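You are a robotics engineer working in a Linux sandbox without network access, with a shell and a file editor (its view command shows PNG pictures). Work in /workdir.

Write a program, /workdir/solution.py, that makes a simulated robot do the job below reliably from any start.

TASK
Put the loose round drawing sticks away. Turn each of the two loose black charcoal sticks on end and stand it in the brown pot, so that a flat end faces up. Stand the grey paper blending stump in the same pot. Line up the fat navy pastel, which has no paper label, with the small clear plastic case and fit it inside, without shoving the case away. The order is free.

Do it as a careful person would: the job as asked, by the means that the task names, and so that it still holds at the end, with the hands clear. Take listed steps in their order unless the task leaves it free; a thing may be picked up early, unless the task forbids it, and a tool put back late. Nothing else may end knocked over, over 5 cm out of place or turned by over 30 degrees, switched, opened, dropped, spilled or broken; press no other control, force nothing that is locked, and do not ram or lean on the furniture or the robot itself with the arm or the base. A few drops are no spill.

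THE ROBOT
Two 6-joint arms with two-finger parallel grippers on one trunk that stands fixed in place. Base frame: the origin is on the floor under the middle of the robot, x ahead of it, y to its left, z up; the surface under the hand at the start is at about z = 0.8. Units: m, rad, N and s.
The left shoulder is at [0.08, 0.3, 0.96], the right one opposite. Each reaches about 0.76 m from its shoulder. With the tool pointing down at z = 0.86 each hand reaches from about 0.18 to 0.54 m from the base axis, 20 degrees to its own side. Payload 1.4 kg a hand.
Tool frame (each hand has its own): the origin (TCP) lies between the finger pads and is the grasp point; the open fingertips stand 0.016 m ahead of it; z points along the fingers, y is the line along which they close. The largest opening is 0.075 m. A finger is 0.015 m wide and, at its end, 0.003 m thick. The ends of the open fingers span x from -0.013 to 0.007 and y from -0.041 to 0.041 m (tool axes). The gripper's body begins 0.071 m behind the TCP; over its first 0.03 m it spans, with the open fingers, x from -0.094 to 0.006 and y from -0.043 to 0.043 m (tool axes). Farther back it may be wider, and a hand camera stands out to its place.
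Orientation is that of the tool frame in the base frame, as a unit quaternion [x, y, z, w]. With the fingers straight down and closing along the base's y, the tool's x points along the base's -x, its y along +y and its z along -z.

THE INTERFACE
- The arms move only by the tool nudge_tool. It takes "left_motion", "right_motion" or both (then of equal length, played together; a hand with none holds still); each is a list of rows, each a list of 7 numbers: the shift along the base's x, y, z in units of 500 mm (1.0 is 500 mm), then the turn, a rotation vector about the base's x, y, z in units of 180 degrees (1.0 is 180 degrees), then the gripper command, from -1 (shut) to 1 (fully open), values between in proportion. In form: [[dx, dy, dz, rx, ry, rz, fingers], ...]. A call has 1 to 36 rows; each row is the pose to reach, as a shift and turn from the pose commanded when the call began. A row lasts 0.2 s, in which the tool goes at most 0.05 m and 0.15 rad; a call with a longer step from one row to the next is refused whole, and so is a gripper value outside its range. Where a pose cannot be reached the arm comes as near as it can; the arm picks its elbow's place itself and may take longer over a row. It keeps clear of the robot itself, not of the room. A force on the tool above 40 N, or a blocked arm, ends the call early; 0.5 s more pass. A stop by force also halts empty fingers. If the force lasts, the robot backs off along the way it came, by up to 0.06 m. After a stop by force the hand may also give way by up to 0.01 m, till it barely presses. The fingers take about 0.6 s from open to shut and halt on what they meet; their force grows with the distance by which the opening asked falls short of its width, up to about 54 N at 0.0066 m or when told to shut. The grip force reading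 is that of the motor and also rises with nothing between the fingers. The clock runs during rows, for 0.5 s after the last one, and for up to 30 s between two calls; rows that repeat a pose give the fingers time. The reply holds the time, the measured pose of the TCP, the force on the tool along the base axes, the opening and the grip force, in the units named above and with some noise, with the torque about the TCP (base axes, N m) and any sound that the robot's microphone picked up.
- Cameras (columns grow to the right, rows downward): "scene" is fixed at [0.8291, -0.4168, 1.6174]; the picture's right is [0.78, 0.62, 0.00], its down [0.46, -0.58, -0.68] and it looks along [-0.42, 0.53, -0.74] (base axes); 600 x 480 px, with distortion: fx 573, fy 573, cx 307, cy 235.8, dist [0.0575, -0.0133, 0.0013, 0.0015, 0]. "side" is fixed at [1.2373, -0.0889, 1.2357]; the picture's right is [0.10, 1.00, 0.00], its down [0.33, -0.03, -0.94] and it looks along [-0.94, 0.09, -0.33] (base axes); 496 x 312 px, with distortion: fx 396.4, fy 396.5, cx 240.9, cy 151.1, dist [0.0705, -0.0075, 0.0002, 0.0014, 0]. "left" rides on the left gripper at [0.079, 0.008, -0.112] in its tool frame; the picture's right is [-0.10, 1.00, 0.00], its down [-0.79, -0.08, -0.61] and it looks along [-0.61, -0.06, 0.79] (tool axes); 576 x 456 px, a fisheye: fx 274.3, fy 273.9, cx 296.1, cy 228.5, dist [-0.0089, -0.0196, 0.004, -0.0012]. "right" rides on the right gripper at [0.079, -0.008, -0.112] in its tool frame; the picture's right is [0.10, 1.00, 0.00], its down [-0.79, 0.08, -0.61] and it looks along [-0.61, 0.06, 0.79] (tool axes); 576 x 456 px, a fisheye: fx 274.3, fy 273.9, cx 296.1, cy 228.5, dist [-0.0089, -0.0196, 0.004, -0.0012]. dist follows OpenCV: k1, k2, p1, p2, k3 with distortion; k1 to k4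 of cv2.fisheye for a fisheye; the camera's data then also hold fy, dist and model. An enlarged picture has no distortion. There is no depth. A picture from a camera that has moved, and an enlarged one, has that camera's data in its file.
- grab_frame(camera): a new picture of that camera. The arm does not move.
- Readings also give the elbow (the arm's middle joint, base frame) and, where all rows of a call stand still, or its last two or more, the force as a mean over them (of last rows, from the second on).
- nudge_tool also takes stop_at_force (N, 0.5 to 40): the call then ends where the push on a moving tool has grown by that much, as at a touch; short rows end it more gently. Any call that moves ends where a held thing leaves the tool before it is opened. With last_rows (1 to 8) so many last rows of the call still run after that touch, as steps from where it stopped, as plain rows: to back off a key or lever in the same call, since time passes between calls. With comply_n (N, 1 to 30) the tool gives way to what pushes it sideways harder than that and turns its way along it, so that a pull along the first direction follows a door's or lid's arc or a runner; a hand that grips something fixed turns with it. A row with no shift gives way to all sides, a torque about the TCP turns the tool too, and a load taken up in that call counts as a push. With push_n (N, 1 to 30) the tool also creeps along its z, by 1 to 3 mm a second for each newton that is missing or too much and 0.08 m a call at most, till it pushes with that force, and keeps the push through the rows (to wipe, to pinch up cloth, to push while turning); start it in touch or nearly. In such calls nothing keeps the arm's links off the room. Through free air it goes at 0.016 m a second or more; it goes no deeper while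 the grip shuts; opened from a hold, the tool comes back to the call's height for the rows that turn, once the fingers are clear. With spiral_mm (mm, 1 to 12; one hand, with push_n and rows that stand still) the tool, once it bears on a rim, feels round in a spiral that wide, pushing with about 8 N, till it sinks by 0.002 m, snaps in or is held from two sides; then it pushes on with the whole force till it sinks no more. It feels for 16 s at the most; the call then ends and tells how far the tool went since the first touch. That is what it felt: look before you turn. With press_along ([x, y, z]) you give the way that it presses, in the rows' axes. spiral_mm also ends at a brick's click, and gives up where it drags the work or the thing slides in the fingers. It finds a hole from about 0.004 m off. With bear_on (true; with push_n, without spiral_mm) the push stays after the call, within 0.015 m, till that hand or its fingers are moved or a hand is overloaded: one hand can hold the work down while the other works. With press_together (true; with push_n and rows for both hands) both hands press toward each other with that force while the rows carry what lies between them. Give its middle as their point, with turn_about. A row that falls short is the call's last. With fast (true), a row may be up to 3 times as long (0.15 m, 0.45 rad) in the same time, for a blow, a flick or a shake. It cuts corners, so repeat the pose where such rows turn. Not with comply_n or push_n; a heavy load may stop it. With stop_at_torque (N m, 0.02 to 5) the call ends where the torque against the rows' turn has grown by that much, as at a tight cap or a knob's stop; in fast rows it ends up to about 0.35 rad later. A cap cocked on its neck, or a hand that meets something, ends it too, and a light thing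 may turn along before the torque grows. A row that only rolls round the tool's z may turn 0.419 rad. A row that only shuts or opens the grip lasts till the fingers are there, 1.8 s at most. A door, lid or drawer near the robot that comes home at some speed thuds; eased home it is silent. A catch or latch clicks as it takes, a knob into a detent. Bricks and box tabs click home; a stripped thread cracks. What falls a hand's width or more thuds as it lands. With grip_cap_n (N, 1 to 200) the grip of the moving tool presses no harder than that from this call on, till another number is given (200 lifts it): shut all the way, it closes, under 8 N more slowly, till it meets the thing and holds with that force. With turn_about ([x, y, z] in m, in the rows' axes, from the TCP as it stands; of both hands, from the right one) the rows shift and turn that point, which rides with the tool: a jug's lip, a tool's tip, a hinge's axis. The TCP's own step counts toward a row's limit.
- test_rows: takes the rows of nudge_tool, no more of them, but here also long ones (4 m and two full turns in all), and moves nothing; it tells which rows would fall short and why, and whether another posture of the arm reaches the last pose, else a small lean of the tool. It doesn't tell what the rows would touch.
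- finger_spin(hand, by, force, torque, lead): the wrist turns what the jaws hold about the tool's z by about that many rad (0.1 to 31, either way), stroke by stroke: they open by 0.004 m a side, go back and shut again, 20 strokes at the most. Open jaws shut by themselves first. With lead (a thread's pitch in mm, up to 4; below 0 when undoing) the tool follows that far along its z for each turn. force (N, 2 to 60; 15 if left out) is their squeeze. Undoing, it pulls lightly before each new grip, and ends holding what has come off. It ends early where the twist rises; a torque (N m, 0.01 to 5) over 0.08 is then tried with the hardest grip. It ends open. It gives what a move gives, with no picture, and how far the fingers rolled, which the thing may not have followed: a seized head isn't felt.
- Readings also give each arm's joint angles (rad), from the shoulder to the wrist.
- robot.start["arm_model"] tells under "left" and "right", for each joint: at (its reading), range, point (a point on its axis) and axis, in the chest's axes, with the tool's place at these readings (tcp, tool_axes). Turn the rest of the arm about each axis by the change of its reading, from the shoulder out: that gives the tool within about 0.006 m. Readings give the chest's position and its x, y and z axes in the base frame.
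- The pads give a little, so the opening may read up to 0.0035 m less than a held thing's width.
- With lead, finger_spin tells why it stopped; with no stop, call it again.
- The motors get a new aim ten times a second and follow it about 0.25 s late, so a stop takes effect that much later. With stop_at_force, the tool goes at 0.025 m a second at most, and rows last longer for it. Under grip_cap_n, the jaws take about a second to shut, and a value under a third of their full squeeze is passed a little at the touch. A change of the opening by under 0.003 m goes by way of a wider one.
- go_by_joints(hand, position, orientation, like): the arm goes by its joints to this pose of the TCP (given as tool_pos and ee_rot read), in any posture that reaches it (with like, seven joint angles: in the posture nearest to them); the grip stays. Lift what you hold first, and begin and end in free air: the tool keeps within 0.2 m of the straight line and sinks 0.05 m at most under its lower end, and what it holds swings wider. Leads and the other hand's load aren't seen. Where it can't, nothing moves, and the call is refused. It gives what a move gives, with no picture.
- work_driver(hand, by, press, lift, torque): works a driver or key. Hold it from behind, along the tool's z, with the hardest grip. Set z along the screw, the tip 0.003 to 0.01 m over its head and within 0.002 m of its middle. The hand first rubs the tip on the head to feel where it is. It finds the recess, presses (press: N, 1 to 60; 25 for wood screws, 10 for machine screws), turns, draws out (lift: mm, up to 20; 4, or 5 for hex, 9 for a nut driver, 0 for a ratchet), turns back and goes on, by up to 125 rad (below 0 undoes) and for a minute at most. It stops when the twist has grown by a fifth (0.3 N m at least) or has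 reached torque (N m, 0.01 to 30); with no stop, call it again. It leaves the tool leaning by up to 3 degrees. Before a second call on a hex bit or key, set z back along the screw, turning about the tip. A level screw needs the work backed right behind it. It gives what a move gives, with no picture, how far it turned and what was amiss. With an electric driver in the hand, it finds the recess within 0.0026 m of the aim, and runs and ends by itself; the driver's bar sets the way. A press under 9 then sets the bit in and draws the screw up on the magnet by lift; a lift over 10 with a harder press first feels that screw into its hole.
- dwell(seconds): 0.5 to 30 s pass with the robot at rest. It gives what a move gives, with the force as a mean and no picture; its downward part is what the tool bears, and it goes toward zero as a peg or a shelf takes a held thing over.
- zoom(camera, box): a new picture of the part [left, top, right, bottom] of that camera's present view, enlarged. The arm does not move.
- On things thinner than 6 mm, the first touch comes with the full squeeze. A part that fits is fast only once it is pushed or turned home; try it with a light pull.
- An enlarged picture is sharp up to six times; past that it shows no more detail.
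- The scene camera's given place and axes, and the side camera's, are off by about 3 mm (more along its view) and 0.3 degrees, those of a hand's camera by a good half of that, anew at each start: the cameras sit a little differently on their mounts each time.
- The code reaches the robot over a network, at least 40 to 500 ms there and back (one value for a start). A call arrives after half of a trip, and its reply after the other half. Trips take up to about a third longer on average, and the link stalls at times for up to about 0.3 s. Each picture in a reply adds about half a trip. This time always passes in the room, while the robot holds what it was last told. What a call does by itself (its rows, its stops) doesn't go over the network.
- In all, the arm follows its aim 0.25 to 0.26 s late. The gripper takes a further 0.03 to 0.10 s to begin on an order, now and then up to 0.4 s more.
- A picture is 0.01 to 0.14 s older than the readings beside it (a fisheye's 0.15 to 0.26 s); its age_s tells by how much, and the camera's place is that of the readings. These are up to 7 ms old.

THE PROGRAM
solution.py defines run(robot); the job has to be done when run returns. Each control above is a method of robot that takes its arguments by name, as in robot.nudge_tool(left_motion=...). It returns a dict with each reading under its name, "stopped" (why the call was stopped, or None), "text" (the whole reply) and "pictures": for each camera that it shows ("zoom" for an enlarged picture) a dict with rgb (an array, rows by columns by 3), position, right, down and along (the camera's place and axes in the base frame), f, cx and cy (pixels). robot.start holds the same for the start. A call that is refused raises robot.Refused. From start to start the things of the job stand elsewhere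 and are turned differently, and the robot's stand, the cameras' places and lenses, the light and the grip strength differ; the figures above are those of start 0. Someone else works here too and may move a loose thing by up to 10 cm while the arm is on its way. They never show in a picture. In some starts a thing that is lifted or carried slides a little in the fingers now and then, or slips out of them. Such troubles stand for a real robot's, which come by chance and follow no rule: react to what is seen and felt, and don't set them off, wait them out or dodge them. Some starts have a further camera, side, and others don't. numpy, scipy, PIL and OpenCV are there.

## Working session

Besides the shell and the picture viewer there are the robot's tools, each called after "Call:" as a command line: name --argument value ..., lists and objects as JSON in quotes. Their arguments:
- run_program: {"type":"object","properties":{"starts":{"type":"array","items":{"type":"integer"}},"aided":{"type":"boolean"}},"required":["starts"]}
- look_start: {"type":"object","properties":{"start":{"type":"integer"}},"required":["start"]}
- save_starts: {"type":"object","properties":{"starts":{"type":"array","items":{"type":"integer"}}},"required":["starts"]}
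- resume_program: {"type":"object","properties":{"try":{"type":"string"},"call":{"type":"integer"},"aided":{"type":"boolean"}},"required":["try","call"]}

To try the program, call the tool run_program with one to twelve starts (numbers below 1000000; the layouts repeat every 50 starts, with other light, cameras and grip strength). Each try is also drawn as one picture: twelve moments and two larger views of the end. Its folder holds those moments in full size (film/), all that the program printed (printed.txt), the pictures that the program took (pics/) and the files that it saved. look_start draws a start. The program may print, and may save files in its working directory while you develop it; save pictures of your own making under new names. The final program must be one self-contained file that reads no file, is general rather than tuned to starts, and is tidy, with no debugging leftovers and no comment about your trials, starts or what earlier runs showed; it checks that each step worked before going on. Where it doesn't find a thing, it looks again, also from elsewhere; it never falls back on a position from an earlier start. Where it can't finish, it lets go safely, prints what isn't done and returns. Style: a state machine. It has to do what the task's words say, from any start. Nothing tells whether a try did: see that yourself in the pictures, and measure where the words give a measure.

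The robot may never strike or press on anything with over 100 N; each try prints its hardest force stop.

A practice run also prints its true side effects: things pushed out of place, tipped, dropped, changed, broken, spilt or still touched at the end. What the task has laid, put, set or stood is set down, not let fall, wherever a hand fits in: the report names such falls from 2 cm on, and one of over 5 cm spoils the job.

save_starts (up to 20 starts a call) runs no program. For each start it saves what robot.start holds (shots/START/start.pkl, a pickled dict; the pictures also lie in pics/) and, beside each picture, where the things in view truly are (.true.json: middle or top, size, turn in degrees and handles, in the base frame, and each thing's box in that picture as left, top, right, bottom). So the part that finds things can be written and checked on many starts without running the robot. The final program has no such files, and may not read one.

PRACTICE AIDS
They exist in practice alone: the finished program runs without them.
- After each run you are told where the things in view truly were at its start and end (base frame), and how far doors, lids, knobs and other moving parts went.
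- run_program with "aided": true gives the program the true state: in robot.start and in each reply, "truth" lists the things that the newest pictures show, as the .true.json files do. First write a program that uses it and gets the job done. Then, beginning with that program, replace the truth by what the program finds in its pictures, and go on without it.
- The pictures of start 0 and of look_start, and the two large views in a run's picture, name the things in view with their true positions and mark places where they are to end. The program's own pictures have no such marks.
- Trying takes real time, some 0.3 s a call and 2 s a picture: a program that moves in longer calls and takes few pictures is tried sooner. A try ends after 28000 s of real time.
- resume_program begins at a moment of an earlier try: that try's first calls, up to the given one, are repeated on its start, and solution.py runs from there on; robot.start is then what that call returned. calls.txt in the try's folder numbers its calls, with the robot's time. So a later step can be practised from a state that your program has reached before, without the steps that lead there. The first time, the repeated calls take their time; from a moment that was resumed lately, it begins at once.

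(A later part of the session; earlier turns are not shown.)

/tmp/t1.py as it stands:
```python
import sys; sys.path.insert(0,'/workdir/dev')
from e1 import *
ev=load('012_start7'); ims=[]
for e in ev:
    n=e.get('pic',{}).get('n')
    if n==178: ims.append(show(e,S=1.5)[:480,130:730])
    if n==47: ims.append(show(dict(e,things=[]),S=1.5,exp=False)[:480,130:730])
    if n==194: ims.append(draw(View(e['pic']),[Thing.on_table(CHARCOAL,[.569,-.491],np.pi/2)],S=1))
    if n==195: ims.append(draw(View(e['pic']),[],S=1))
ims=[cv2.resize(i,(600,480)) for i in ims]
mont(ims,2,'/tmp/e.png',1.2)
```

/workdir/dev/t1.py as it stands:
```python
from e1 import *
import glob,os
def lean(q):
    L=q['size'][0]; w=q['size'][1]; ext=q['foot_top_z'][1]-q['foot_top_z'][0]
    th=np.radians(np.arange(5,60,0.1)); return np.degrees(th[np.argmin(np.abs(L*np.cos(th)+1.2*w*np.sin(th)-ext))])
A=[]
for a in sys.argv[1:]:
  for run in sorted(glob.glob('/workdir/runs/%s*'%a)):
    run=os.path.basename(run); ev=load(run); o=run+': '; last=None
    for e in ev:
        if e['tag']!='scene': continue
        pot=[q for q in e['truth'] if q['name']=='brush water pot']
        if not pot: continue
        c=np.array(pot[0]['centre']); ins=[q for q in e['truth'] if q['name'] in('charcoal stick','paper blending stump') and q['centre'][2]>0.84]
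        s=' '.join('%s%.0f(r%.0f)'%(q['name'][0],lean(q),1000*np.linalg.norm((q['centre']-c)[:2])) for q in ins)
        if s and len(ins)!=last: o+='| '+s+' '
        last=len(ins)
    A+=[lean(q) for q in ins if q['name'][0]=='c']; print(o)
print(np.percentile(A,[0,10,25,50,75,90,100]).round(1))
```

Call:
run_program --starts '[129,108,125,147,126,40,49,203,218,233,244,256]' --aided true

```text
start 129: the program ran to its end; ended at 400 s after 181 calls; force stops 0; side effects: none; picture: runs/032_start129/film.png
truly, at the start (base frame, m): charcoal stick middle [0.551, 0.088, 0.805], turned 98.0 degrees; brush water pot middle [0.764, 0.001, 0.842], turned 32.0 degrees; charcoal stick middle [0.473, 0.17, 0.805], turned 116.0 degrees; paper blending stump middle [0.41, 0.11, 0.807], turned -90.0 degrees; fat pastel middle [0.359, 0.047, 0.811], turned -168.0 degrees; clear case top [0.527, -0.122, 0.804], turned -57.0 degrees; clear pastel case middle [0.527, -0.122, 0.813], turned -57.0 degrees; blue working pastel middle [0.644, 0.299, 0.812], turned -7.0 degrees; pastel dish middle [0.65, 0.28, 0.807], turned -94.0 degrees; green working pastel middle [0.644, 0.227, 0.812], turned -7.0 degrees; red working pastel middle [0.656, 0.335, 0.812], turned -1.0 degrees; yellow working pastel middle [0.656, 0.263, 0.812], turned -1.0 degrees; square pastel middle [0.61, -0.454, 0.815], turned -90.0 degrees; square pastel middle [0.63, -0.454, 0.815], turned -89.0 degrees; square pastel middle [0.61, -0.501, 0.815], turned -90.0 degrees; square pastel middle [0.65, -0.453, 0.815], turned -90.0 degrees
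truly, at the end (base frame, m): charcoal stick middle [0.76, 0.018, 0.862], turned 119.0 degrees; brush water pot middle [0.763, 0.001, 0.842], turned 30.0 degrees; charcoal stick middle [0.758, -0.019, 0.863], turned 130.0 degrees; paper blending stump middle [0.751, 0.009, 0.866], turned -52.0 degrees; fat pastel middle [0.527, -0.118, 0.815], turned 121.0 degrees; clear case top [0.527, -0.121, 0.804], turned -59.0 degrees; square pastel middle [0.61, -0.454, 0.815], turned -90.0 degrees; square pastel middle [0.61, -0.501, 0.815], turned -90.0 degrees; square pastel middle [0.61, -0.548, 0.815], turned -89.0 degrees; square pastel middle [0.63, -0.454, 0.815], turned -89.0 degrees; square pastel middle [0.61, -0.594, 0.815], turned -90.0 degrees; square pastel middle [0.63, -0.5, 0.815], turned -90.0 degrees; square pastel middle [0.63, -0.548, 0.814], turned -90.0 degrees; square pastel middle [0.61, -0.642, 0.815], turned -90.0 degrees; square pastel middle [0.65, -0.453, 0.815], turned -90.0 degrees; square pastel middle [0.63, -0.595, 0.814], turned -90.0 degrees
Everything is put away.
ap gr st ap gr st ap ap gr st ap gr al in al in t=396

start 108: the program ran to its end; ended at 270 s after 148 calls; force stops 0; side effects: none; picture: runs/032_start108/film.png
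truly, at the start (base frame, m): charcoal stick middle [0.547, 0.033, 0.805], turned -62.0 degrees; brush water pot middle [0.721, -0.009, 0.842], turned -155.0 degrees; charcoal stick middle [0.457, 0.11, 0.805], turned -97.0 degrees; paper blending stump middle [0.366, 0.225, 0.807], turned -149.0 degrees; fat pastel middle [0.385, 0.004, 0.811], turned -135.0 degrees; clear case top [0.359, -0.105, 0.804], turned -154.0 degrees; clear pastel case middle [0.359, -0.105, 0.813], turned -154.0 degrees; blue working pastel middle [0.644, 0.299, 0.812], turned -7.0 degrees; green working pastel middle [0.644, 0.227, 0.812], turned -7.0 degrees; pastel dish middle [0.65, 0.28, 0.807], turned -94.0 degrees; yellow working pastel middle [0.656, 0.263, 0.812], turned -1.0 degrees; red working pastel middle [0.656, 0.335, 0.812], turned -1.0 degrees; square pastel middle [0.61, -0.501, 0.815], turned -90.0 degrees; square pastel middle [0.63, -0.5, 0.815], turned -90.0 degrees; square pastel middle [0.65, -0.5, 0.815], turned -90.0 degrees; square pastel middle [0.61, -0.548, 0.815], turned -89.0 degrees
truly, at the end (base frame, m): charcoal stick middle [0.723, -0.004, 0.866], turned 13.0 degrees; brush water pot middle [0.721, -0.009, 0.842], turned -155.0 degrees; charcoal stick middle [0.739, -0.004, 0.862], turned 148.0 degrees; paper blending stump middle [0.725, -0.031, 0.873], turned 106.0 degrees; fat pastel middle [0.36, -0.103, 0.815], turned -154.0 degrees; clear case top [0.359, -0.105, 0.804], turned -154.0 degrees; clear pastel case middle [0.359, -0.105, 0.813], turned -154.0 degrees; square pastel middle [0.61, -0.454, 0.815], turned -90.0 degrees; square pastel middle [0.61, -0.501, 0.815], turned -90.0 degrees; square pastel middle [0.61, -0.548, 0.815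], turned -89.0 degrees; square pastel middle [0.63, -0.454, 0.815], turned -89.0 degrees; square pastel middle [0.63, -0.5, 0.815], turned -90.0 degrees; square pastel middle [0.61, -0.594, 0.815], turned -90.0 degrees; square pastel middle [0.63, -0.548, 0.814], turned -90.0 degrees; square pastel middle [0.65, -0.453, 0.815], turned -90.0 degrees; square pastel middle [0.61, -0.642, 0.815], turned -90.0 degrees
Everything is put away.
ap gr st ap gr st ap gr al in ap gr st t=265

start 125: the program ran to its end; ended at 372 s after 186 calls; force stops 0; side effects: none; picture: runs/032_start125/film.png
truly, at the start (base frame, m): charcoal stick middle [0.46, 0.134, 0.805], turned -61.0 degrees; brush water pot middle [0.766, 0.075, 0.842], turned -133.0 degrees; charcoal stick middle [0.433, -0.012, 0.805], turned -132.0 degrees; paper blending stump middle [0.355, -0.019, 0.807], turned 91.0 degrees; fat pastel middle [0.3, -0.069, 0.811], turned 169.0 degrees; clear case top [0.401, -0.23, 0.804], turned 88.0 degrees; clear pastel case middle [0.401, -0.23, 0.813], turned 88.0 degrees; blue working pastel middle [0.594, 0.299, 0.812], turned -7.0 degrees; pastel dish middle [0.6, 0.28, 0.807], turned -94.0 degrees; green working pastel middle [0.594, 0.227, 0.812], turned -7.0 degrees; red working pastel middle [0.606, 0.335, 0.812], turned -1.0 degrees; yellow working pastel middle [0.606, 0.263, 0.812], turned -1.0 degrees; square pastel middle [0.56, -0.454, 0.815], turned -90.0 degrees; square pastel middle [0.58, -0.454, 0.815], turned -89.0 degrees; square pastel middle [0.6, -0.453, 0.815], turned -90.0 degrees; square pastel middle [0.56, -0.501, 0.815], turned -90.0 degrees
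truly, at the end (base frame, m): charcoal stick middle [0.778, 0.062, 0.861], turned -7.0 degrees; brush water pot middle [0.766, 0.075, 0.842], turned -133.0 degrees; charcoal stick middle [0.762, 0.1, 0.866], turned -97.0 degrees; paper blending stump middle [0.748, 0.089, 0.874], turned 135.0 degrees; fat pastel middle [0.396, -0.23, 0.815], turned 90.0 degrees; clear case top [0.397, -0.23, 0.804], turned 89.0 degrees; clear pastel case middle [0.397, -0.23, 0.813], turned 89.0 degrees; square pastel middle [0.56, -0.454, 0.815], turned -90.0 degrees; square pastel middle [0.56, -0.501, 0.815], turned -90.0 degrees; square pastel middle [0.56, -0.548, 0.815], turned -89.0 degrees; square pastel middle [0.58, -0.454, 0.815], turned -89.0 degrees; square pastel middle [0.56, -0.594, 0.815], turned -90.0 degrees; square pastel middle [0.58, -0.5, 0.815], turned -90.0 degrees; square pastel middle [0.58, -0.548, 0.814], turned -90.0 degrees; square pastel middle [0.56, -0.642, 0.815], turned -90.0 degrees; square pastel middle [0.58, -0.595, 0.814], turned -90.0 degrees
Everything is put away.
ap gr st ap gr la ap gr st ap gr al in ap ap gr la ap gr st t=367

start 147: the program ran to its end; ended at 352 s after 166 calls; force stops 0; side effects: none; picture: runs/032_start147/film.png
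truly, at the start (base frame, m): charcoal stick middle [0.5, 0.11, 0.805], turned -90.0 degrees; brush water pot middle [0.61, 0.011, 0.842], turned -125.0 degrees; charcoal stick middle [0.445, -0.01, 0.805], turned 163.0 degrees; paper blending stump middle [0.349, -0.003, 0.807], turned 78.0 degrees; fat pastel middle [0.284, 0.064, 0.811], turned -161.0 degrees; clear case top [0.357, -0.152, 0.804], turned -74.0 degrees; clear pastel case middle [0.357, -0.152, 0.813], turned -74.0 degrees; blue working pastel middle [0.594, 0.299, 0.812], turned -7.0 degrees; pastel dish middle [0.6, 0.28, 0.807], turned -94.0 degrees; green working pastel middle [0.594, 0.227, 0.812], turned -7.0 degrees; red working pastel middle [0.606, 0.335, 0.812], turned -1.0 degrees; yellow working pastel middle [0.606, 0.263, 0.812], turned -1.0 degrees; square pastel middle [0.56, -0.454, 0.815], turned -90.0 degrees; square pastel middle [0.58, -0.454, 0.815], turned -89.0 degrees; square pastel middle [0.6, -0.453, 0.815], turned -90.0 degrees; square pastel middle [0.56, -0.501, 0.815], turned -90.0 degrees
truly, at the end (base frame, m): charcoal stick middle [0.626, 0.033, 0.866], turned -114.0 degrees; brush water pot middle [0.61, 0.011, 0.842], turned -125.0 degrees; charcoal stick middle [0.61, -0.011, 0.864], turned -132.0 degrees; paper blending stump middle [0.631, 0.003, 0.873], turned -35.0 degrees; fat pastel middle [0.352, -0.147, 0.815], turned 105.0 degrees; clear case top [0.354, -0.151, 0.804], turned -75.0 degrees; square pastel middle [0.56, -0.454, 0.815], turned -90.0 degrees; square pastel middle [0.56, -0.501, 0.815], turned -90.0 degrees; clear pastel case middle [0.354, -0.151, 0.813], turned -75.0 degrees; square pastel middle [0.56, -0.548, 0.815], turned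 -89.0 degrees; square pastel middle [0.58, -0.454, 0.815], turned -89.0 degrees; square pastel middle [0.58, -0.5, 0.815], turned -90.0 degrees; square pastel middle [0.56, -0.594, 0.815], turned -90.0 degrees; square pastel middle [0.58, -0.548, 0.814], turned -90.0 degrees; square pastel middle [0.6, -0.453, 0.815], turned -90.0 degrees; square pastel middle [0.6, -0.5, 0.815], turned -90.0 degrees
Everything is put away.
ap gr st ap gr st ap ap gr st ap gr al in al in t=346

start 126: the program ran to its end; ended at 343 s after 156 calls; force stops 0; side effects: none; picture: runs/032_start126/film.png
truly, at the start (base frame, m): charcoal stick middle [0.533, 0.008, 0.805], turned -81.0 degrees; brush water pot middle [0.75, 0.029, 0.842], turned 102.0 degrees; charcoal stick middle [0.513, 0.194, 0.805], turned 57.0 degrees; paper blending stump middle [0.345, 0.221, 0.807], turned -131.0 degrees; fat pastel middle [0.398, -0.12, 0.811], turned 88.0 degrees; clear case top [0.485, -0.173, 0.804], turned -160.0 degrees; clear pastel case middle [0.485, -0.173, 0.813], turned -160.0 degrees; blue working pastel middle [0.644, 0.299, 0.812], turned -7.0 degrees; green working pastel middle [0.644, 0.227, 0.812], turned -7.0 degrees; pastel dish middle [0.65, 0.28, 0.807], turned -94.0 degrees; red working pastel middle [0.656, 0.335, 0.812], turned -1.0 degrees; yellow working pastel middle [0.656, 0.263, 0.812], turned -1.0 degrees; square pastel middle [0.61, -0.454, 0.815], turned -90.0 degrees; square pastel middle [0.63, -0.454, 0.815], turned -89.0 degrees; square pastel middle [0.61, -0.501, 0.815], turned -90.0 degrees; square pastel middle [0.65, -0.453, 0.815], turned -90.0 degrees
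truly, at the end (base frame, m): charcoal stick middle [0.734, 0.013, 0.865], turned -113.0 degrees; brush water pot middle [0.75, 0.029, 0.842], turned 102.0 degrees; charcoal stick middle [0.772, 0.039, 0.865], turned -166.0 degrees; paper blending stump middle [0.763, 0.013, 0.872], turned 129.0 degrees; fat pastel middle [0.478, -0.176, 0.815], turned 21.0 degrees; clear case top [0.485, -0.173, 0.804], turned -160.0 degrees; square pastel middle [0.61, -0.454, 0.815], turned -90.0 degrees; square pastel middle [0.61, -0.501, 0.815], turned -90.0 degrees; square pastel middle [0.61, -0.548, 0.815], turned -89.0 degrees; clear pastel case middle [0.485, -0.173, 0.813], turned -160.0 degrees; square pastel middle [0.61, -0.594, 0.815], turned -90.0 degrees; square pastel middle [0.63, -0.454, 0.815], turned -89.0 degrees; square pastel middle [0.63, -0.5, 0.815], turned -90.0 degrees; square pastel middle [0.63, -0.548, 0.814], turned -90.0 degrees; square pastel middle [0.61, -0.642, 0.815], turned -90.0 degrees
Everything is put away.
ap gr st ap gr st ap gr st ap gr al in t=337

start 40: the program ran to its end; ended at 317 s after 167 calls; force stops 0; side effects: none; picture: runs/032_start40/film.png
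truly, at the start (base frame, m): charcoal stick middle [0.54, 0.156, 0.805], turned 93.0 degrees; brush water pot middle [0.785, 0.153, 0.842], turned -88.0 degrees; charcoal stick middle [0.429, 0.03, 0.805], turned -173.0 degrees; paper blending stump middle [0.335, 0.209, 0.807], turned 60.0 degrees; fat pastel middle [0.361, -0.094, 0.811], turned 17.0 degrees; clear case top [0.489, -0.223, 0.804], turned 22.0 degrees; clear pastel case middle [0.489, -0.223, 0.813], turned 22.0 degrees; blue working pastel middle [0.644, 0.299, 0.812], turned -7.0 degrees; square pastel middle [0.61, -0.454, 0.815], turned -90.0 degrees; pastel dish middle [0.65, 0.28, 0.807], turned -94.0 degrees; green working pastel middle [0.644, 0.227, 0.812], turned -7.0 degrees; red working pastel middle [0.656, 0.335, 0.812], turned -1.0 degrees; yellow working pastel middle [0.656, 0.263, 0.812], turned -1.0 degrees; square pastel middle [0.63, -0.454, 0.815], turned -89.0 degrees; square pastel middle [0.61, -0.501, 0.815], turned -90.0 degrees; square pastel middle [0.65, -0.453, 0.815], turned -90.0 degrees
truly, at the end (base frame, m): charcoal stick middle [0.781, 0.174, 0.865], turned 105.0 degrees; brush water pot middle [0.785, 0.153, 0.842], turned -88.0 degrees; charcoal stick middle [0.771, 0.157, 0.866], turned -142.0 degrees; paper blending stump middle [0.796, 0.139, 0.867], turned -12.0 degrees; fat pastel middle [0.492, -0.223, 0.815], turned 23.0 degrees; clear case top [0.489, -0.223, 0.804], turned 22.0 degrees; clear pastel case middle [0.489, -0.223, 0.813], turned 22.0 degrees; square pastel middle [0.61, -0.454, 0.815], turned -90.0 degrees; square pastel middle [0.61, -0.501, 0.815], turned -90.0 degrees; square pastel middle [0.61, -0.548, 0.815], turned -89.0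 degrees; square pastel middle [0.63, -0.454, 0.815], turned -89.0 degrees; square pastel middle [0.63, -0.5, 0.815], turned -90.0 degrees; square pastel middle [0.61, -0.594, 0.815], turned -90.0 degrees; square pastel middle [0.63, -0.548, 0.814], turned -90.0 degrees; square pastel middle [0.65, -0.453, 0.815], turned -90.0 degrees; square pastel middle [0.61, -0.642, 0.815], turned -90.0 degrees
Everything is put away.
ap gr st ap gr st ap gr la ap gr st ap gr al in t=313

start 49: the program ran to its end; ended at 259 s after 136 calls; force stops 0; side effects: none; picture: runs/032_start49/film.png
truly, at the start (base frame, m): charcoal stick middle [0.55, 0.16, 0.805], turned -90.0 degrees; brush water pot middle [0.655, 0.179, 0.842], turned 5.0 degrees; charcoal stick middle [0.48, 0.135, 0.805], turned -106.0 degrees; paper blending stump middle [0.373, 0.081, 0.807], turned -134.0 degrees; fat pastel middle [0.504, -0.001, 0.811], turned 111.0 degrees; clear case top [0.373, -0.093, 0.804], turned -4.0 degrees; clear pastel case middle [0.373, -0.093, 0.813], turned -4.0 degrees; square pastel middle [0.61, -0.404, 0.815], turned -90.0 degrees; green working pastel middle [0.644, 0.277, 0.812], turned -7.0 degrees; blue working pastel middle [0.644, 0.349, 0.812], turned -7.0 degrees; square pastel middle [0.63, -0.404, 0.815], turned -89.0 degrees; pastel dish middle [0.65, 0.33, 0.807], turned -94.0 degrees; yellow working pastel middle [0.656, 0.313, 0.812], turned -1.0 degrees; square pastel middle [0.61, -0.451, 0.815], turned -90.0 degrees; red working pastel middle [0.656, 0.385, 0.812], turned -1.0 degrees; square pastel middle [0.65, -0.403, 0.815], turned -90.0 degrees
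truly, at the end (base frame, m): charcoal stick middle [0.674, 0.193, 0.865], turned -169.0 degrees; brush water pot middle [0.655, 0.179, 0.842], turned 5.0 degrees; charcoal stick middle [0.667, 0.162, 0.864], turned 157.0 degrees; paper blending stump middle [0.66, 0.174, 0.876], turned -101.0 degrees; fat pastel middle [0.372, -0.094, 0.815], turned 177.0 degrees; clear case top [0.373, -0.093, 0.804], turned -4.0 degrees; square pastel middle [0.61, -0.451, 0.815], turned -90.0 degrees; square pastel middle [0.61, -0.498, 0.815], turned -89.0 degrees; square pastel middle [0.61, -0.404, 0.815], turned -90.0 degrees; square pastel middle [0.61, -0.544, 0.815], turned -90.0 degrees; clear pastel case middle [0.373, -0.093, 0.813], turned -4.0 degrees; square pastel middle [0.63, -0.45, 0.815], turned -90.0 degrees; square pastel middle [0.61, -0.592, 0.815], turned -90.0 degrees; square pastel middle [0.63, -0.498, 0.814], turned -90.0 degrees; square pastel middle [0.63, -0.404, 0.815], turned -89.0 degrees; square pastel middle [0.63, -0.545, 0.814], turned -90.0 degrees
Everything is put away.
ap gr st ap gr st ap gr st ap gr al in t=255

start 203: the program ran to its end; ended at 272 s after 146 calls; force stops 0; side effects: none; picture: runs/032_start203/film.png
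truly, at the start (base frame, m): charcoal stick middle [0.502, 0.041, 0.805], turned 122.0 degrees; brush water pot middle [0.744, 0.005, 0.842], turned 67.0 degrees; charcoal stick middle [0.455, 0.162, 0.805], turned -20.0 degrees; paper blending stump middle [0.433, -0.009, 0.807], turned 86.0 degrees; fat pastel middle [0.311, -0.136, 0.811], turned 79.0 degrees; clear case top [0.432, -0.256, 0.804], turned -179.0 degrees; clear pastel case middle [0.432, -0.256, 0.813], turned -179.0 degrees; blue working pastel middle [0.594, 0.249, 0.812], turned -7.0 degrees; red working pastel middle [0.606, 0.285, 0.812], turned -1.0 degrees; pastel dish middle [0.6, 0.23, 0.807], turned -94.0 degrees; yellow working pastel middle [0.606, 0.213, 0.812], turned -1.0 degrees; green working pastel middle [0.594, 0.177, 0.812], turned -7.0 degrees; square pastel middle [0.56, -0.504, 0.815], turned -90.0 degrees; sanguine pastel pencil middle [0.64, 0.42, 0.804], turned -2.0 degrees; square pastel middle [0.58, -0.504, 0.815], turned -89.0 degrees; square pastel middle [0.6, -0.503, 0.815], turned -90.0 degrees
truly, at the end (base frame, m): charcoal stick middle [0.741, -0.007, 0.859], turned 49.0 degrees; brush water pot middle [0.744, 0.005, 0.842], turned 67.0 degrees; charcoal stick middle [0.723, -0.003, 0.864], turned 74.0 degrees; paper blending stump middle [0.732, 0.026, 0.875], turned 128.0 degrees; fat pastel middle [0.433, -0.256, 0.815], turned 2.0 degrees; clear case top [0.432, -0.256, 0.804], turned -179.0 degrees; clear pastel case middle [0.432, -0.256, 0.813], turned -179.0 degrees; square pastel middle [0.56, -0.504, 0.815], turned -90.0 degrees; square pastel middle [0.56, -0.551, 0.815], turned -90.0 degrees; square pastel middle [0.58, -0.504, 0.815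], turned -89.0 degrees; square pastel middle [0.56, -0.598, 0.815], turned -89.0 degrees; square pastel middle [0.58, -0.55, 0.815], turned -90.0 degrees; square pastel middle [0.6, -0.503, 0.815], turned -90.0 degrees; square pastel middle [0.58, -0.598, 0.814], turned -90.0 degrees; square pastel middle [0.56, -0.644, 0.815], turned -90.0 degrees; square pastel middle [0.6, -0.55, 0.815], turned -90.0 degrees
truly, parts that move: easel desk turns from 0 (shut) to 50 (open) degrees: -0 at the start, -0 to -0 on the way, -0 at the end
Everything is put away.
ap gr st ap gr st ap gr st ap gr al in t=268

start 218: the program ran to its end; ended at 332 s after 156 calls; force stops 0; side effects: none; picture: runs/032_start218/film.png
truly, at the start (base frame, m): charcoal stick middle [0.516, 0.151, 0.805], turned 85.0 degrees; brush water pot middle [0.652, 0.037, 0.842], turned -104.0 degrees; charcoal stick middle [0.357, 0.218, 0.805], turned -68.0 degrees; paper blending stump middle [0.365, 0.063, 0.807], turned 6.0 degrees; fat pastel middle [0.386, -0.064, 0.811], turned -140.0 degrees; clear case top [0.536, 0.014, 0.804], turned 6.0 degrees; square pastel middle [0.61, -0.404, 0.815], turned -90.0 degrees; green working pastel middle [0.644, 0.277, 0.812], turned -7.0 degrees; blue working pastel middle [0.644, 0.349, 0.812], turned -7.0 degrees; pastel dish middle [0.65, 0.33, 0.807], turned -94.0 degrees; yellow working pastel middle [0.656, 0.313, 0.812], turned -1.0 degrees; square pastel middle [0.61, -0.451, 0.815], turned -90.0 degrees; red working pastel middle [0.656, 0.385, 0.812], turned -1.0 degrees; square pastel middle [0.63, -0.45, 0.815], turned -90.0 degrees; square pastel middle [0.61, -0.498, 0.815], turned -89.0 degrees;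 square pastel middle [0.63, -0.498, 0.814], turned -90.0 degrees
truly, at the end (base frame, m): charcoal stick middle [0.659, 0.056, 0.862], turned 20.0 degrees; brush water pot middle [0.653, 0.037, 0.842], turned -107.0 degrees; charcoal stick middle [0.64, 0.025, 0.862], turned 66.0 degrees; paper blending stump middle [0.643, 0.046, 0.866], turned 149.0 degrees; fat pastel middle [0.546, 0.019, 0.815], turned -174.0 degrees; clear case top [0.536, 0.016, 0.804], turned 6.0 degrees; square pastel middle [0.61, -0.451, 0.815], turned -90.0 degrees; square pastel middle [0.61, -0.404, 0.815], turned -90.0 degrees; square pastel middle [0.63, -0.45, 0.815], turned -90.0 degrees; square pastel middle [0.63, -0.404, 0.815], turned -89.0 degrees
Everything is put away.
ap gr st ap gr st ap gr st ap gr al in t=326

start 233: the program ran to its end; ended at 357 s after 194 calls; force stops 0; side effects: none; picture: runs/032_start233/film.png
truly, at the start (base frame, m): charcoal stick middle [0.513, 0.079, 0.805], turned 86.0 degrees; brush water pot middle [0.744, 0.101, 0.842], turned 21.0 degrees; charcoal stick middle [0.365, 0.088, 0.805], turned -87.0 degrees; paper blending stump middle [0.419, 0.297, 0.807], turned 174.0 degrees; fat pastel middle [0.386, -0.157, 0.811], turned 23.0 degrees; clear case top [0.426, 0.014, 0.804], turned 89.0 degrees; green working pastel middle [0.644, 0.277, 0.812], turned -7.0 degrees; blue working pastel middle [0.644, 0.349, 0.812], turned -7.0 degrees; pastel dish middle [0.65, 0.33, 0.807], turned -94.0 degrees; yellow working pastel middle [0.656, 0.313, 0.812], turned -1.0 degrees; square pastel middle [0.61, -0.451, 0.815], turned -90.0 degrees; red working pastel middle [0.656, 0.385, 0.812], turned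 -1.0 degrees; square pastel middle [0.63, -0.45, 0.815], turned -90.0 degrees; clear pastel case middle [0.426, 0.014, 0.813], turned 89.0 degrees; square pastel middle [0.61, -0.498, 0.815], turned -89.0 degrees; square pastel middle [0.65, -0.45, 0.815], turned -90.0 degrees
truly, at the end (base frame, m): charcoal stick middle [0.759, 0.12, 0.866], turned 56.0 degrees; brush water pot middle [0.744, 0.101, 0.842], turned 21.0 degrees; charcoal stick middle [0.75, 0.078, 0.866], turned 88.0 degrees; paper blending stump middle [0.764, 0.092, 0.873], turned -28.0 degrees; fat pastel middle [0.426, 0.019, 0.815], turned 90.0 degrees; clear case top [0.427, 0.014, 0.804], turned 89.0 degrees; square pastel middle [0.61, -0.451, 0.815], turned -90.0 degrees; square pastel middle [0.61, -0.498, 0.815], turned -89.0 degrees; square pastel middle [0.61, -0.404, 0.815], turned -90.0 degrees; square pastel middle [0.61, -0.544, 0.815], turned -90.0 degrees; square pastel middle [0.61, -0.592, 0.815], turned -90.0 degrees; square pastel middle [0.63, -0.45, 0.815], turned -90.0 degrees; square pastel middle [0.63, -0.498, 0.814], turned -90.0 degrees; square pastel middle [0.63, -0.404, 0.815], turned -89.0 degrees; square pastel middle [0.63, -0.545, 0.814], turned -90.0 degrees
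Everything is put away.
ap gr st ap gr st ap gr al in ap ap gr la ap gr st t=353

start 244: the program ran to its end; ended at 287 s after 150 calls; force stops 0; side effects: none; picture: runs/032_start244/film.png
truly, at the start (base frame, m): charcoal stick middle [0.6, 0.06, 0.805], turned -90.0 degrees; brush water pot middle [0.7, -0.036, 0.842], turned -93.0 degrees; charcoal stick middle [0.538, 0.1, 0.805], turned -74.0 degrees; paper blending stump middle [0.428, 0.155, 0.807], turned 128.0 degrees; fat pastel middle [0.532, -0.097, 0.811], turned 129.0 degrees; clear case top [0.557, -0.216, 0.804], turned 14.0 degrees; clear pastel case middle [0.557, -0.216, 0.813], turned 14.0 degrees; blue working pastel middle [0.694, 0.249, 0.812], turned -7.0 degrees; red working pastel middle [0.706, 0.285, 0.812], turned -1.0 degrees; pastel dish middle [0.7, 0.23, 0.807], turned -94.0 degrees; yellow working pastel middle [0.706, 0.213, 0.812], turned -1.0 degrees; green working pastel middle [0.694, 0.177, 0.812], turned -7.0 degrees; sanguine pastel pencil middle [0.74, 0.42, 0.804], turned -2.0 degrees; square pastel middle [0.66, -0.551, 0.815], turned -90.0 degrees; indigo pastel pencil middle [0.74, 0.455, 0.804], turned 2.0 degrees; square pastel middle [0.68, -0.55, 0.815], turned -90.0 degrees
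truly, at the end (base frame, m): charcoal stick middle [0.7, -0.059, 0.865], turned 119.0 degrees; brush water pot middle [0.7, -0.036, 0.842], turned -93.0 degrees; charcoal stick middle [0.72, -0.028, 0.863], turned 161.0 degrees; paper blending stump middle [0.721, -0.043, 0.873], turned 169.0 degrees; fat pastel middle [0.556, -0.214, 0.815], turned 14.0 degrees; clear case top [0.557, -0.215, 0.804], turned 14.0 degrees; clear pastel case middle [0.557, -0.215, 0.813], turned 14.0 degrees
Everything is put away.
ap gr st ap gr st ap gr al in ap gr st t=284

start 256: the program ran to its end; ended at 289 s after 156 calls; force stops 0; side effects: none; picture: runs/032_start256/film.png
truly, at the start (base frame, m): charcoal stick middle [0.542, 0.121, 0.805], turned -81.0 degrees; brush water pot middle [0.65, -0.061, 0.842], turned -137.0 degrees; charcoal stick middle [0.342, 0.04, 0.805], turned 94.0 degrees; paper blending stump middle [0.405, -0.019, 0.807], turned -110.0 degrees; fat pastel middle [0.428, -0.183, 0.811], turned 178.0 degrees; clear case top [0.464, -0.263, 0.804], turned -152.0 degrees; clear pastel case middle [0.464, -0.263, 0.813], turned -152.0 degrees; blue working pastel middle [0.644, 0.249, 0.812], turned -7.0 degrees; red working pastel middle [0.656, 0.285, 0.812], turned -1.0 degrees; pastel dish middle [0.65, 0.23, 0.807], turned -94.0 degrees; yellow working pastel middle [0.656, 0.213, 0.812], turned -1.0 degrees; green working pastel middle [0.644, 0.177, 0.812], turned -7.0 degrees; square pastel middle [0.61, -0.504, 0.815], turned -90.0 degrees; square pastel middle [0.63, -0.504, 0.815], turned -89.0 degrees; sanguine pastel pencil middle [0.69, 0.42, 0.804], turned -2.0 degrees; square pastel middle [0.65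, -0.503, 0.815], turned -90.0 degrees
truly, at the end (base frame, m): charcoal stick middle [0.668, -0.075, 0.864], turned 85.0 degrees; brush water pot middle [0.65, -0.061, 0.842], turned -137.0 degrees; charcoal stick middle [0.649, -0.082, 0.864], turned 112.0 degrees; paper blending stump middle [0.656, -0.073, 0.876], turned 85.0 degrees; fat pastel middle [0.462, -0.263, 0.815], turned -153.0 degrees; clear case top [0.464, -0.263, 0.804], turned -152.0 degrees; clear pastel case middle [0.464, -0.263, 0.813], turned -152.0 degrees; square pastel middle [0.61, -0.504, 0.815], turned -90.0 degrees; square pastel middle [0.61, -0.551, 0.815], turned -90.0 degrees; square pastel middle [0.61, -0.598, 0.815], turned -89.0 degrees; square pastel middle [0.63, -0.504, 0.815], turned -89.0 degrees; square pastel middle [0.63, -0.55, 0.815], turned -90.0 degrees; square pastel middle [0.61, -0.644, 0.815], turned -90.0 degrees
Everything is put away.
ap gr st ap gr st ap gr st ap gr al in t=286
```

```bash
cd /workdir/dev && python3 t1.py 032; cd ../runs; for r in 032*; do echo -n "$r G:"; grep "set_fingers<_set<grip" $r/moves.txt | grep -o " G[0-9]*" | tr -d '\n'; echo -n "  maxpot tilt: "; grep -o "T\[po [^]]*\]" $r/moves.txt | grep -o " t[0-9]*" | tr -d ' t' | sort -n | tail -1 | tr '\n' ' '; echo -n " case: ";  grep -o "T\[cl [^]]*\]" $r/moves.txt | grep -o " t[0-9]*" | tr -d ' t' | sort -n | tail -1; done; for r in 032_start129 032_start147 032_start125 032_start233 032_start40; do echo "== $r"; grep "plan\|near #[0-9]* None\|^LAY\|held.*bl" $r/log.txt | cut -c1-150; done
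```

```text
032_start108: | c26(r16) | c26(r16) p16(r23) | c5(r5) c24(r19) p16(r22) 
032_start125: | c15(r24) | c30(r15) c15(r24) | c28(r18) c11(r25) p16(r23) 
032_start126: | c5(r8) | c19(r22) c15(r24) | c19(r23) c15(r24) p20(r21) 
032_start129: | c19(r20) | c15(r23) c17(r21) | c26(r17) c23(r21) p31(r14) 
032_start147: | c11(r25) | c5(r27) c23(r18) | c5(r27) c21(r22) p16(r22) 
032_start203: | c17(r21) | c24(r16) c15(r22) | c30(r12) c19(r22) p13(r24) 
032_start218: | c17(r22) | c15(r23) c15(r24) | c24(r20) c24(r18) p32(r13) 
032_start233: | c15(r24) | c15(r24) c11(r23) | c11(r24) c11(r24) p16(r22) 
032_start244: | c21(r19) | c19(r21) c21(r19) | c17(r23) c21(r22) p18(r22) 
032_start256: | c28(r15) | c28(r16) c19(r20) | c19(r23) c17(r21) p7(r13) 
032_start40: | c15(r22) | c17(r22) p30(r14) | c17(r21) c11(r15) p29(r18) 
032_start49: | c17(r21) | c17(r21) c19(r20) | c15(r24) c19(r21) p7(r7) 
[ 5.5 11.1 13.8 19.3 23.1 25.2 30.4]
032_start108 G: G32 G16 G36 G16 G36  maxpot tilt: 0  case: 0
032_start125 G: G22 G31 G36 G17 G17 G36 G16 G36  maxpot tilt: 0  case: 0
032_start126 G: G34 G21 G16 G31 G16  maxpot tilt: 0  case: 0
032_start129 G: G27 G18 G17 G32 G16  maxpot tilt: 5  case: 4
032_start147 G: G22 G31 G17 G36 G16  maxpot tilt: 0  case: 4
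032_start203 G: G20 G28 G17 G37 G16  maxpot tilt: 0  case: 0
032_start218 G: G31 G34 G16 G36 G16  maxpot tilt: 14  case: 0
032_start233 G: G29 G39 G16 G17 G34 G16 G39  maxpot tilt: 0  case: 0
032_start244 G: G20 G23 G18 G16 G34  maxpot tilt: 0  case: 0
032_start256 G: G33 G29 G16 G37 G16  maxpot tilt: 0  case: 0
032_start40 G: G37 G17 G38 G28 G20 G17  maxpot tilt: 0  case: 0
032_start49 G: G19 G19 G15 G52 G18  maxpot tilt: 0  case: 0
== 032_start129
  plan ch 551,80,805 y98 s0.93 left b14 r0 cost 1.6 
  plan ch 472,161,805 y116 s0.90 right b18 r-18 cost 4.8 
  plan bl 410,101,807 y90 s0.91 left b18 r0 cost 1.7 
  near #79 None d   T[bl 351,190,807 y-90 t180 f800]
  plan bl 350,180,807 y91 s0.87 left b18 r0 cost 1.7 
  held #100 41.3,0.0,24.3 -> 41.0,0.4,25.7 b20->22 s0.67  true-in-tool 45,-7,28 wt3  T[bl 350,187,846 y-91 t127 f835]
  held #103 41.0,0.4,25.7 -> 41.5,-0.8,26.6 b22->22 s0.68  true-in-tool 62,6,33 wt79  T[bl 664,124,953 y171 t95 f880]
  plan na 358,37,812 y12 s0.81 right b0 r0 cost 0.0 
== 032_start147
  plan ch 504,111,805 y90 s0.95 left b22 r0 cost 0.0 
  plan ch 448,-9,805 y163 s0.93 right b14 r-9 cost 2.8 
  plan bl 352,-1,807 y78 s0.81 left b22 r0 cost 0.0 
  plan bl 341,55,807 y75 s0.56 left b22 r0 cost 0.0 
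  held #94 39.7,0.0,27.4 -> 40.6,-0.5,28.2 b24->25 s0.68  true-in-tool 42,4,30 wt2  T[bl 330,53,851 y78 t55 f840]
  held #97 40.6,-0.5,28.2 -> 41.4,1.0,30.0 b25->26 s0.72  true-in-tool 35,-1,25 wt78  T[bl 546,128,987 y-36 t83 f914]
  plan na 289,67,812 y19 s0.76 right b0 r0 cost 3.3 
== 032_start125
  plan ch 437,-16,805 y48 s0.94 left b18 r6 cost 0.9 
  plan ch 464,131,805 y119 s0.94 left b5 r-3 cost 5.0 via ch 469,120,805 y45 s0.00
LAY #47 t=100
  plan ch 470,114,805 y47 s0.94 left b14 r0 cost 0.6 
  plan na 304,-72,812 y-10 s0.81 right b0 r0 cost 0.9 
  plan bl 360,-21,807 y91 s0.93 right b5 r0 cost 5.1 via bl 369,-30,807 y-120 s0.00
  near #126 None d   T[bl 346,-100,807 y91 t32 f797]
  plan bl 350,-103,807 y91 s0.91 right b10 r0 cost 4.9 via bl 369,-90,807 y-120 s0.00
LAY #142 t=283
  plan bl 375,-88,807 y65 s0.81 left b18 r0 cost 0.8 
  held #164 36.2,0.0,22.7 -> 38.6,1.5,24.5 b19->21 s0.71  true-in-tool 42,-1,25 wt2  T[bl 365,-80,847 y64 t12 f839]
  held #168 38.6,1.5,24.5 -> 38.2,1.0,24.1 b21->20 s0.68  true-in-tool 31,-6,14 wt76  T[bl 659,173,994 y-9 t78 f921]
== 032_start233
  plan ch 513,77,805 y86 s0.91 left b22 r0 cost 0.0 
  plan ch 364,87,805 y93 s0.93 left b22 r0 cost 0.0 
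  plan na 387,-158,812 y23 s0.94 right b0 r0 cost 0.0 
  plan bl 649,263,807 y-2 s0.60 left b-30 r-6 cost 21.2 via bl 538,270,807 y-105 s0.00
  near #125 None d   T[bl 419,297,807 y174 t0 f800]
  plan bl 418,293,807 y172 s0.66 left b10 r0 cost 4.1 via bl 413,300,807 y-105 s0.00
LAY #143 t=260
  plan bl 413,300,807 y75 s0.63 left b22 r0 cost 0.0 
  held #171 41.9,0.0,28.4 -> 40.8,2.3,27.3 b23->22 s0.71  true-in-tool 36,1,26 wt0  T[bl 415,304,853 y-107 t49 f842]
  held #174 40.8,2.3,27.3 -> 40.6,2.8,27.2 b22->22 s0.72  true-in-tool 41,-0,23 wt74  T[bl 652,190,980 y-19 t79 f908]
== 032_start40
  plan ch 544,160,805 y93 s0.93 left b18 r0 cost 0.5 
  plan bl 339,214,807 y60 s0.91 left b18 r0 cost 0.5 
  held #55 36.7,0.0,22.0 -> 37.6,-0.5,22.3 b19->19 s0.68  true-in-tool 37,2,23 wt0  T[bl 331,210,854 y61 t46 f844]
  held #58 37.6,-0.5,22.3 -> 38.8,-0.8,24.9 b19->21 s0.70  true-in-tool 34,-1,11 wt73  T[bl 668,241,989 y-28 t82 f918]
  plan ch 433,34,805 y7 s0.90 left b5 r6 cost 4.9 via ch 442,30,805 y-105 s0.00
LAY #82 t=165
  plan ch 448,27,805 y76 s0.93 left b18 r0 cost 0.5 
  plan na 364,-90,812 y17 s0.85 right b0 r0 cost 0.0 
```

```bash
cd /workdir/runs; for r in 032_start233 032_start40 032_start218 032_start49; do echo "== $r"; awk '/set_fingers<_set<grip/{printf "\n"} {for(i=1;i<=NF;i++) if($i ~ /^G[0-9]+$/) printf "%s ", $i}' $r/moves.txt | cut -c1-110 | tail -n +2; done; echo; for r in 032_start218 032_start129; do echo "== $r"; grep -B7 -A5 "T\[po [^]]* t[1-9][0-9]*\]" $r/moves.txt | cut -c1-210 | head -24; done
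```

```text
== 032_start233
G29 G30 G29 G29 G29 G30 G29 G30 G29 G29 G29 G29 G29 G29 G0 G0 G0 G0 G0 G0 
G39 G38 G38 G38 G38 G38 G38 G38 G38 G38 G38 G38 G39 G38 G38 G0 G0 G0 G0 G0 G0 G0 G0 G0 
G16 G16 G17 G16 G16 G16 G16 G16 G16 G16 G0 G0 G0 G0 G0 G0 G0 G0 G0 G0 
G17 
G34 G35 G35 G34 G34 G0 G0 G0 G0 G0 G0 G0 
G16 
G39 G38 G38 G38 G38 G38 G39 G38 G38 G38 G38 G38 G38 G38 G38 G38 G0 G0 G0 
== 032_start40
G37 G37 G37 G38 G37 G37 G37 G37 G37 G37 G37 G37 G37 G37 G0 G0 G0 G0 G0 G0 G0 
G17 
G38 G38 G37 G38 G38 G38 G38 G38 G38 G38 G38 G38 G38 G0 G0 G0 G0 G1 G0 
G28 G27 G27 G27 G26 G27 G27 G27 G0 G0 G0 G0 G0 G0 
G20 G19 G19 G19 G19 G19 G18 G19 G19 G19 G19 G20 G19 G19 G0 G0 G0 G0 G0 G0 G0 G0 
G17 G18 G17 G16 G17 G17 G17 G17 G16 G17 G0 G0 G0 G0 G0 
== 032_start218
G31 G31 G31 G30 G30 G30 G30 G31 G30 G30 G31 G31 G31 G31 G0 G0 G0 G0 G0 G0 
G34 G34 G34 G34 G34 G34 G33 G34 G34 G34 G34 G34 G34 G33 G34 G0 G0 G0 G0 G0 G0 
G16 
G36 G36 G36 G36 G36 G35 G36 G36 G36 G36 G35 G36 G36 G36 G35 G36 G0 G0 G0 G0 G0 G0 G0 G0 G0 
G16 G16 G17 G16 G16 G17 G17 G16 G16 G17 G16 G17 G17 G16 G16 G16 G0 G0 G0 G0 G0 
== 032_start49
G19 G19 G19 G18 G18 G18 G18 G18 G19 G19 G19 G19 G18 G19 G0 G0 G0 G0 G0 G0 G0 
G19 G19 G18 G18 G18 G18 G19 G18 G19 G19 G18 G18 G18 G0 G0 G0 G0 G0 G0 G0 
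G15 
G52 G52 G52 G52 G52 G52 G52 G52 G52 G52 G52 G52 G52 G0 G0 G0 G0 G0 
G18 G19 G18 G18 G18 G18 G18 G18 G18 G18 G0 G0 G0 G0 G0 

== 032_start218
#82 t172.1 set_fingers<_set<grip l rows1 cmd -0,0,0 got -1,2,-1 at 410,62,816 F [ 9 -3  4]  T[ch 659,14,865 y79 t76 f804] T[po 652,37,842 y-104 t0] | el1.04 G16 
#83 t173.7 set_fingers<_set<grip l rows1 cmd 0,-0,-0 got -1,0,-0 at 410,62,816 F [2 1 4]  T[bl 365,63,807 y6 t0 f800] T[po 652,37,842 y-104 t0] | el1.04 G36 
#84 t176.1 go<_g<rise l rows8 cmd 2,-1,65 got -0,-1,46 at 410,61,863 F [ 2 -1 -1]  T[bl 365,61,853 y6 t1 f844] T[po 652,37,842 y-104 t0] | el0.89 G36 
#86 t182.5 swing<g<stand l rows24 cmd 188,75,158 got 185,69,159 at 595,130,1021 F [ 4 -2  2]  T[bl 585,135,960 y-20 t64 f892] T[po 652,37,842 y-104 t0] | el1.22 G36 
#87 t184.5 stand<g<run l rows6 cmd -0,0,0 got 0,0,0 at 595,130,1021 F [ 4 -2  1]  T[bl 585,136,960 y-20 t64 f892] T[po 652,37,842 y-104 t0] | el1.22 G36 
#89 t190.2 go<_g<stand l rows18 cmd 82,-117,48 got 84,-111,59 at 679,18,1080 F [-9  5 -3]  T[bl 690,23,1014 y-24 t84 f941] T[po 652,37,842 y-104 t0] | el0.64 G36 
#90 t193.4 go<_g<stand l rows12 cmd -2,-5,-48 got -1,-7,-66 at 678,12,1014 F [-2  0 -3]  T[bl 686,17,948 y-21 t81 f875] T[po 652,37,842 y-104 t0] | el0.86 G35 
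#91 t195.7 go<_g<lower l rows7 cmd 0,0,-25 got -1,1,-21 at 677,12,993 F [ 6 -2  2]  T[bl 685,18,927 y-21 t81 f854] T[po 654,35,844 y-104 t3] | el0.97 G36 
#92 t197.9 go<_g<lower l rows7 cmd 0,0,-25 got -1,0,-23 at 676,12,970 F [ 6 -2  1]  T[bl 685,18,904 y-20 t81 f831] T[po 656,34,845 y-105 t6] | el1.07 G36 
#93 t199.9 go<_g<lower l rows6 cmd 0,0,-19 got 2,0,-10 at 678,13,960 F [1 0 1]  T[bl 688,18,895 y-21 t82 f822] T[po 658,34,846 y-105 t8] | el1.12 G36 
#94 t201.3 go<_g<lower l rows3 cmd -0,0,-8 got 1,0,-2 at 678,13,958 F [-1  0  2]  T[bl 689,17,892 y-21 t83 f820] T[po 661,33,847 y-106 t12] | el1.14 G36 
#95 t202.5 go<_g<lower l rows2 cmd -0,0,-8 got -0,-0,-4 at 678,13,954 F [1 0 2]  T[bl 688,18,889 y-21 t83 f816] T[po 662,33,848 y-106 t13] | el1.16 G35 
#96 t204.0 go<_g<lower l rows3 cmd -1,0,-11 got 0,0,-7 at 678,13,947 F [-2  1  2]  T[bl 688,18,882 y-22 t81 f810] T[po 663,32,848 y-107 t14] | el1.17 G36 
#97 t205.2 go<_g<lower l rows2 cmd -1,0,-7 got -0,0,-7 at 678,13,940 F [0 0 4]  T[bl 686,19,876 y-23 t79 f804] T[po 661,33,847 y-107 t11] | el1.18 G36 
#98 t206.4 go<_g<lower l rows2 cmd -1,-0,-6 got 0,-1,-0 at 678,12,940 F [-4  2  2]  T[bl 686,19,876 y-24 t79 f804] T[po 661,33,847 y-107 t11] | el1.18 G36 
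#99 t207.6 go<_g<lower l rows2 cmd -1,1,-6 got 1,0,-0 at 679,12,939 F [-7  3  3]  T[bl 686,19,876 y-23 t79 f804] T[po 661,33,847 y-107 t11] | el1.18 G35 
#100 t209.1 go<_g<rise l rows3 cmd 0,-0,8 got -0,-0,0 at 679,12,940 F [-7  3  1]  T[bl 686,19,876 y-23 t78 f804] T[po 659,34,846 y-107 t8] | el1.16 G36 
#101 t211.2 set_fingers<_set<stand l rows1 cmd 0,0,0 got 1,1,2 at 680,13,942 F [ 0 -1  0]  T[bl 643,46,866 y149 t120 f800] T[po 653,37,842 y-107 t0] | el1.16 G0 left hand out of reach, approached as far as the 
#102 t215.8 go<_g<stand l rows19 cmd -57,103,104 got -61,98,77 at 619,111,1018 F [ 3 -2  1]  T[bl 643,46,866 y149 t120 f800] T[po 653,37,842 y-107 t0] | el1.05 G0 
#103 t221.9 swing<g<<genexpr> l rows26 cmd -394,357,-48 got -395,361,-42 at 224,472,976 F [1 2 1]  T[bl 643,46,866 y149 t120 f800] T[po 653,37,842 y-107 t0] | el1.79 G0 
#110 t236.4 swing<g<approach l rows33 cmd 167,-533,-76 got 164,-534,-99 at 388,-62,878 F [ 2 -2  2]  T[bl 643,46,866 y149 t120 f800] T[po 653,37,842 y-107 t0] | el0.83 G0 
#112 t240.1 go<_g<settle l rows11 cmd -8,-14,-49 got -6,-15,-46 at 381,-78,831 F [ 0 -1  1]  T[bl 643,46,866 y149 t120 f800] T[po 653,37,842 y-107 t0] | el0.88 G0 
== 032_start129
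#107 t243.7 go<_g<lower l rows3 cmd 1,-0,-8 got 1,-0,-3 at 741,7,1010 F [0 0 3]  T[bl 766,8,940 y-38 t82 f866] T[po 764,1,842 y32 t0] | el0.63 G32 
#108 t245.9 go<_g<lower l rows7 cmd 3,-1,-24 got 3,-1,-29 at 745,6,981 F [-7  2 -1]  T[bl 766,7,910 y-41 t83 f837] T[po 764,1,842 y32 t0] | el0.60 G32 
#109 t248.0 go<_g<lower l rows6 cmd 3,-1,-20 got 3,-2,-17 at 748,4,964 F [-12   6   1]  T[bl 767,7,892 y-44 t84 f819] T[po 764,1,842 y32 t0] | el0.55 G31 
#110 t249.8 go<_g<lower l rows5 cmd 1,0,-11 got 2,0,-15 at 750,4,949 F [-9  4  1]  T[bl 766,7,878 y-47 t84 f805] T[po 764,1,842 y32 t0] | el0.51 G32 
#111 t251.4 go<_g<lower l rows4 cmd 1,0,-6 got 1,-0,-0 at 751,3,949 F [-9  4  1]  T[bl 766,7,877 y-45 t84 f804] T[po 764,1,842 y32 t0] | el0.49 G32 
#112 t252.7 go<_g<lower l rows3 cmd -0,0,-6 got 0,0,0 at 751,3,949 F [-13   5   0]  T[bl 764,7,878 y-46 t84 f805] T[po 764,1,843 y32 t0] | el0.46 G32 
#113 t254.3 go<_g<rise l rows4 cmd -0,0,8 got 1,-0,1 at 752,3,950 F [-13   6  -1]  T[bl 763,7,878 y-45 t84 f805] T[po 764,1,843 y32 t0] | el0.44 G32 
#114 t255.5 set_fingers<_set<stand l rows1 cmd 0,0,0 got 0,0,1 at 753,3,950 F [-15   7  -1]  T[bl 751,20,873 y-46 t73 f803] T[po 765,5,845 y31 t5] | el0.44 G0 
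#115 t261.2 go<_g<stand l rows24 cmd -78,110,109 got -80,108,98 at 673,111,1048 F [-5  0 -3]  T[bl 751,9,866 y-52 t63 f800] T[po 763,1,842 y30 t0] | el0.64 G0 
#116 t267.6 swing<g<<genexpr> l rows28 cmd -454,354,-99 got -456,358,-98 at 217,468,950 F [2 2 1]  T[bl 751,9,866 y-52 t63 f800] T[po 763,1,842 y30 t0] | el1.92 G0 
#122 t280.9 swing<g<approach r rows33 cmd 140,502,-83 got 139,503,-82 at 362,32,875 F [0 0 0]  T[bl 751,9,866 y-52 t63 f800] T[po 763,1,842 y30 t0] | el0.99 G0 
#124 t284.7 go<_g<settle r rows12 cmd -4,22,-49 got -4,22,-50 at 358,54,824 F [0 0 1]  T[bl 751,9,866 y-52 t63 f800] T[po 763,1,842 y30 t0] | el0.98 G0 
#127 t288.3 set_fingers<_set<grip r rows1 cmd 0,0,0 got -1,-1,-5 at 357,53,820 F [-1  0  0]  T[bl 751,9,866 y-52 t63 f800] T[po 763,1,842 y30 t0] | el0.99 G16 
```

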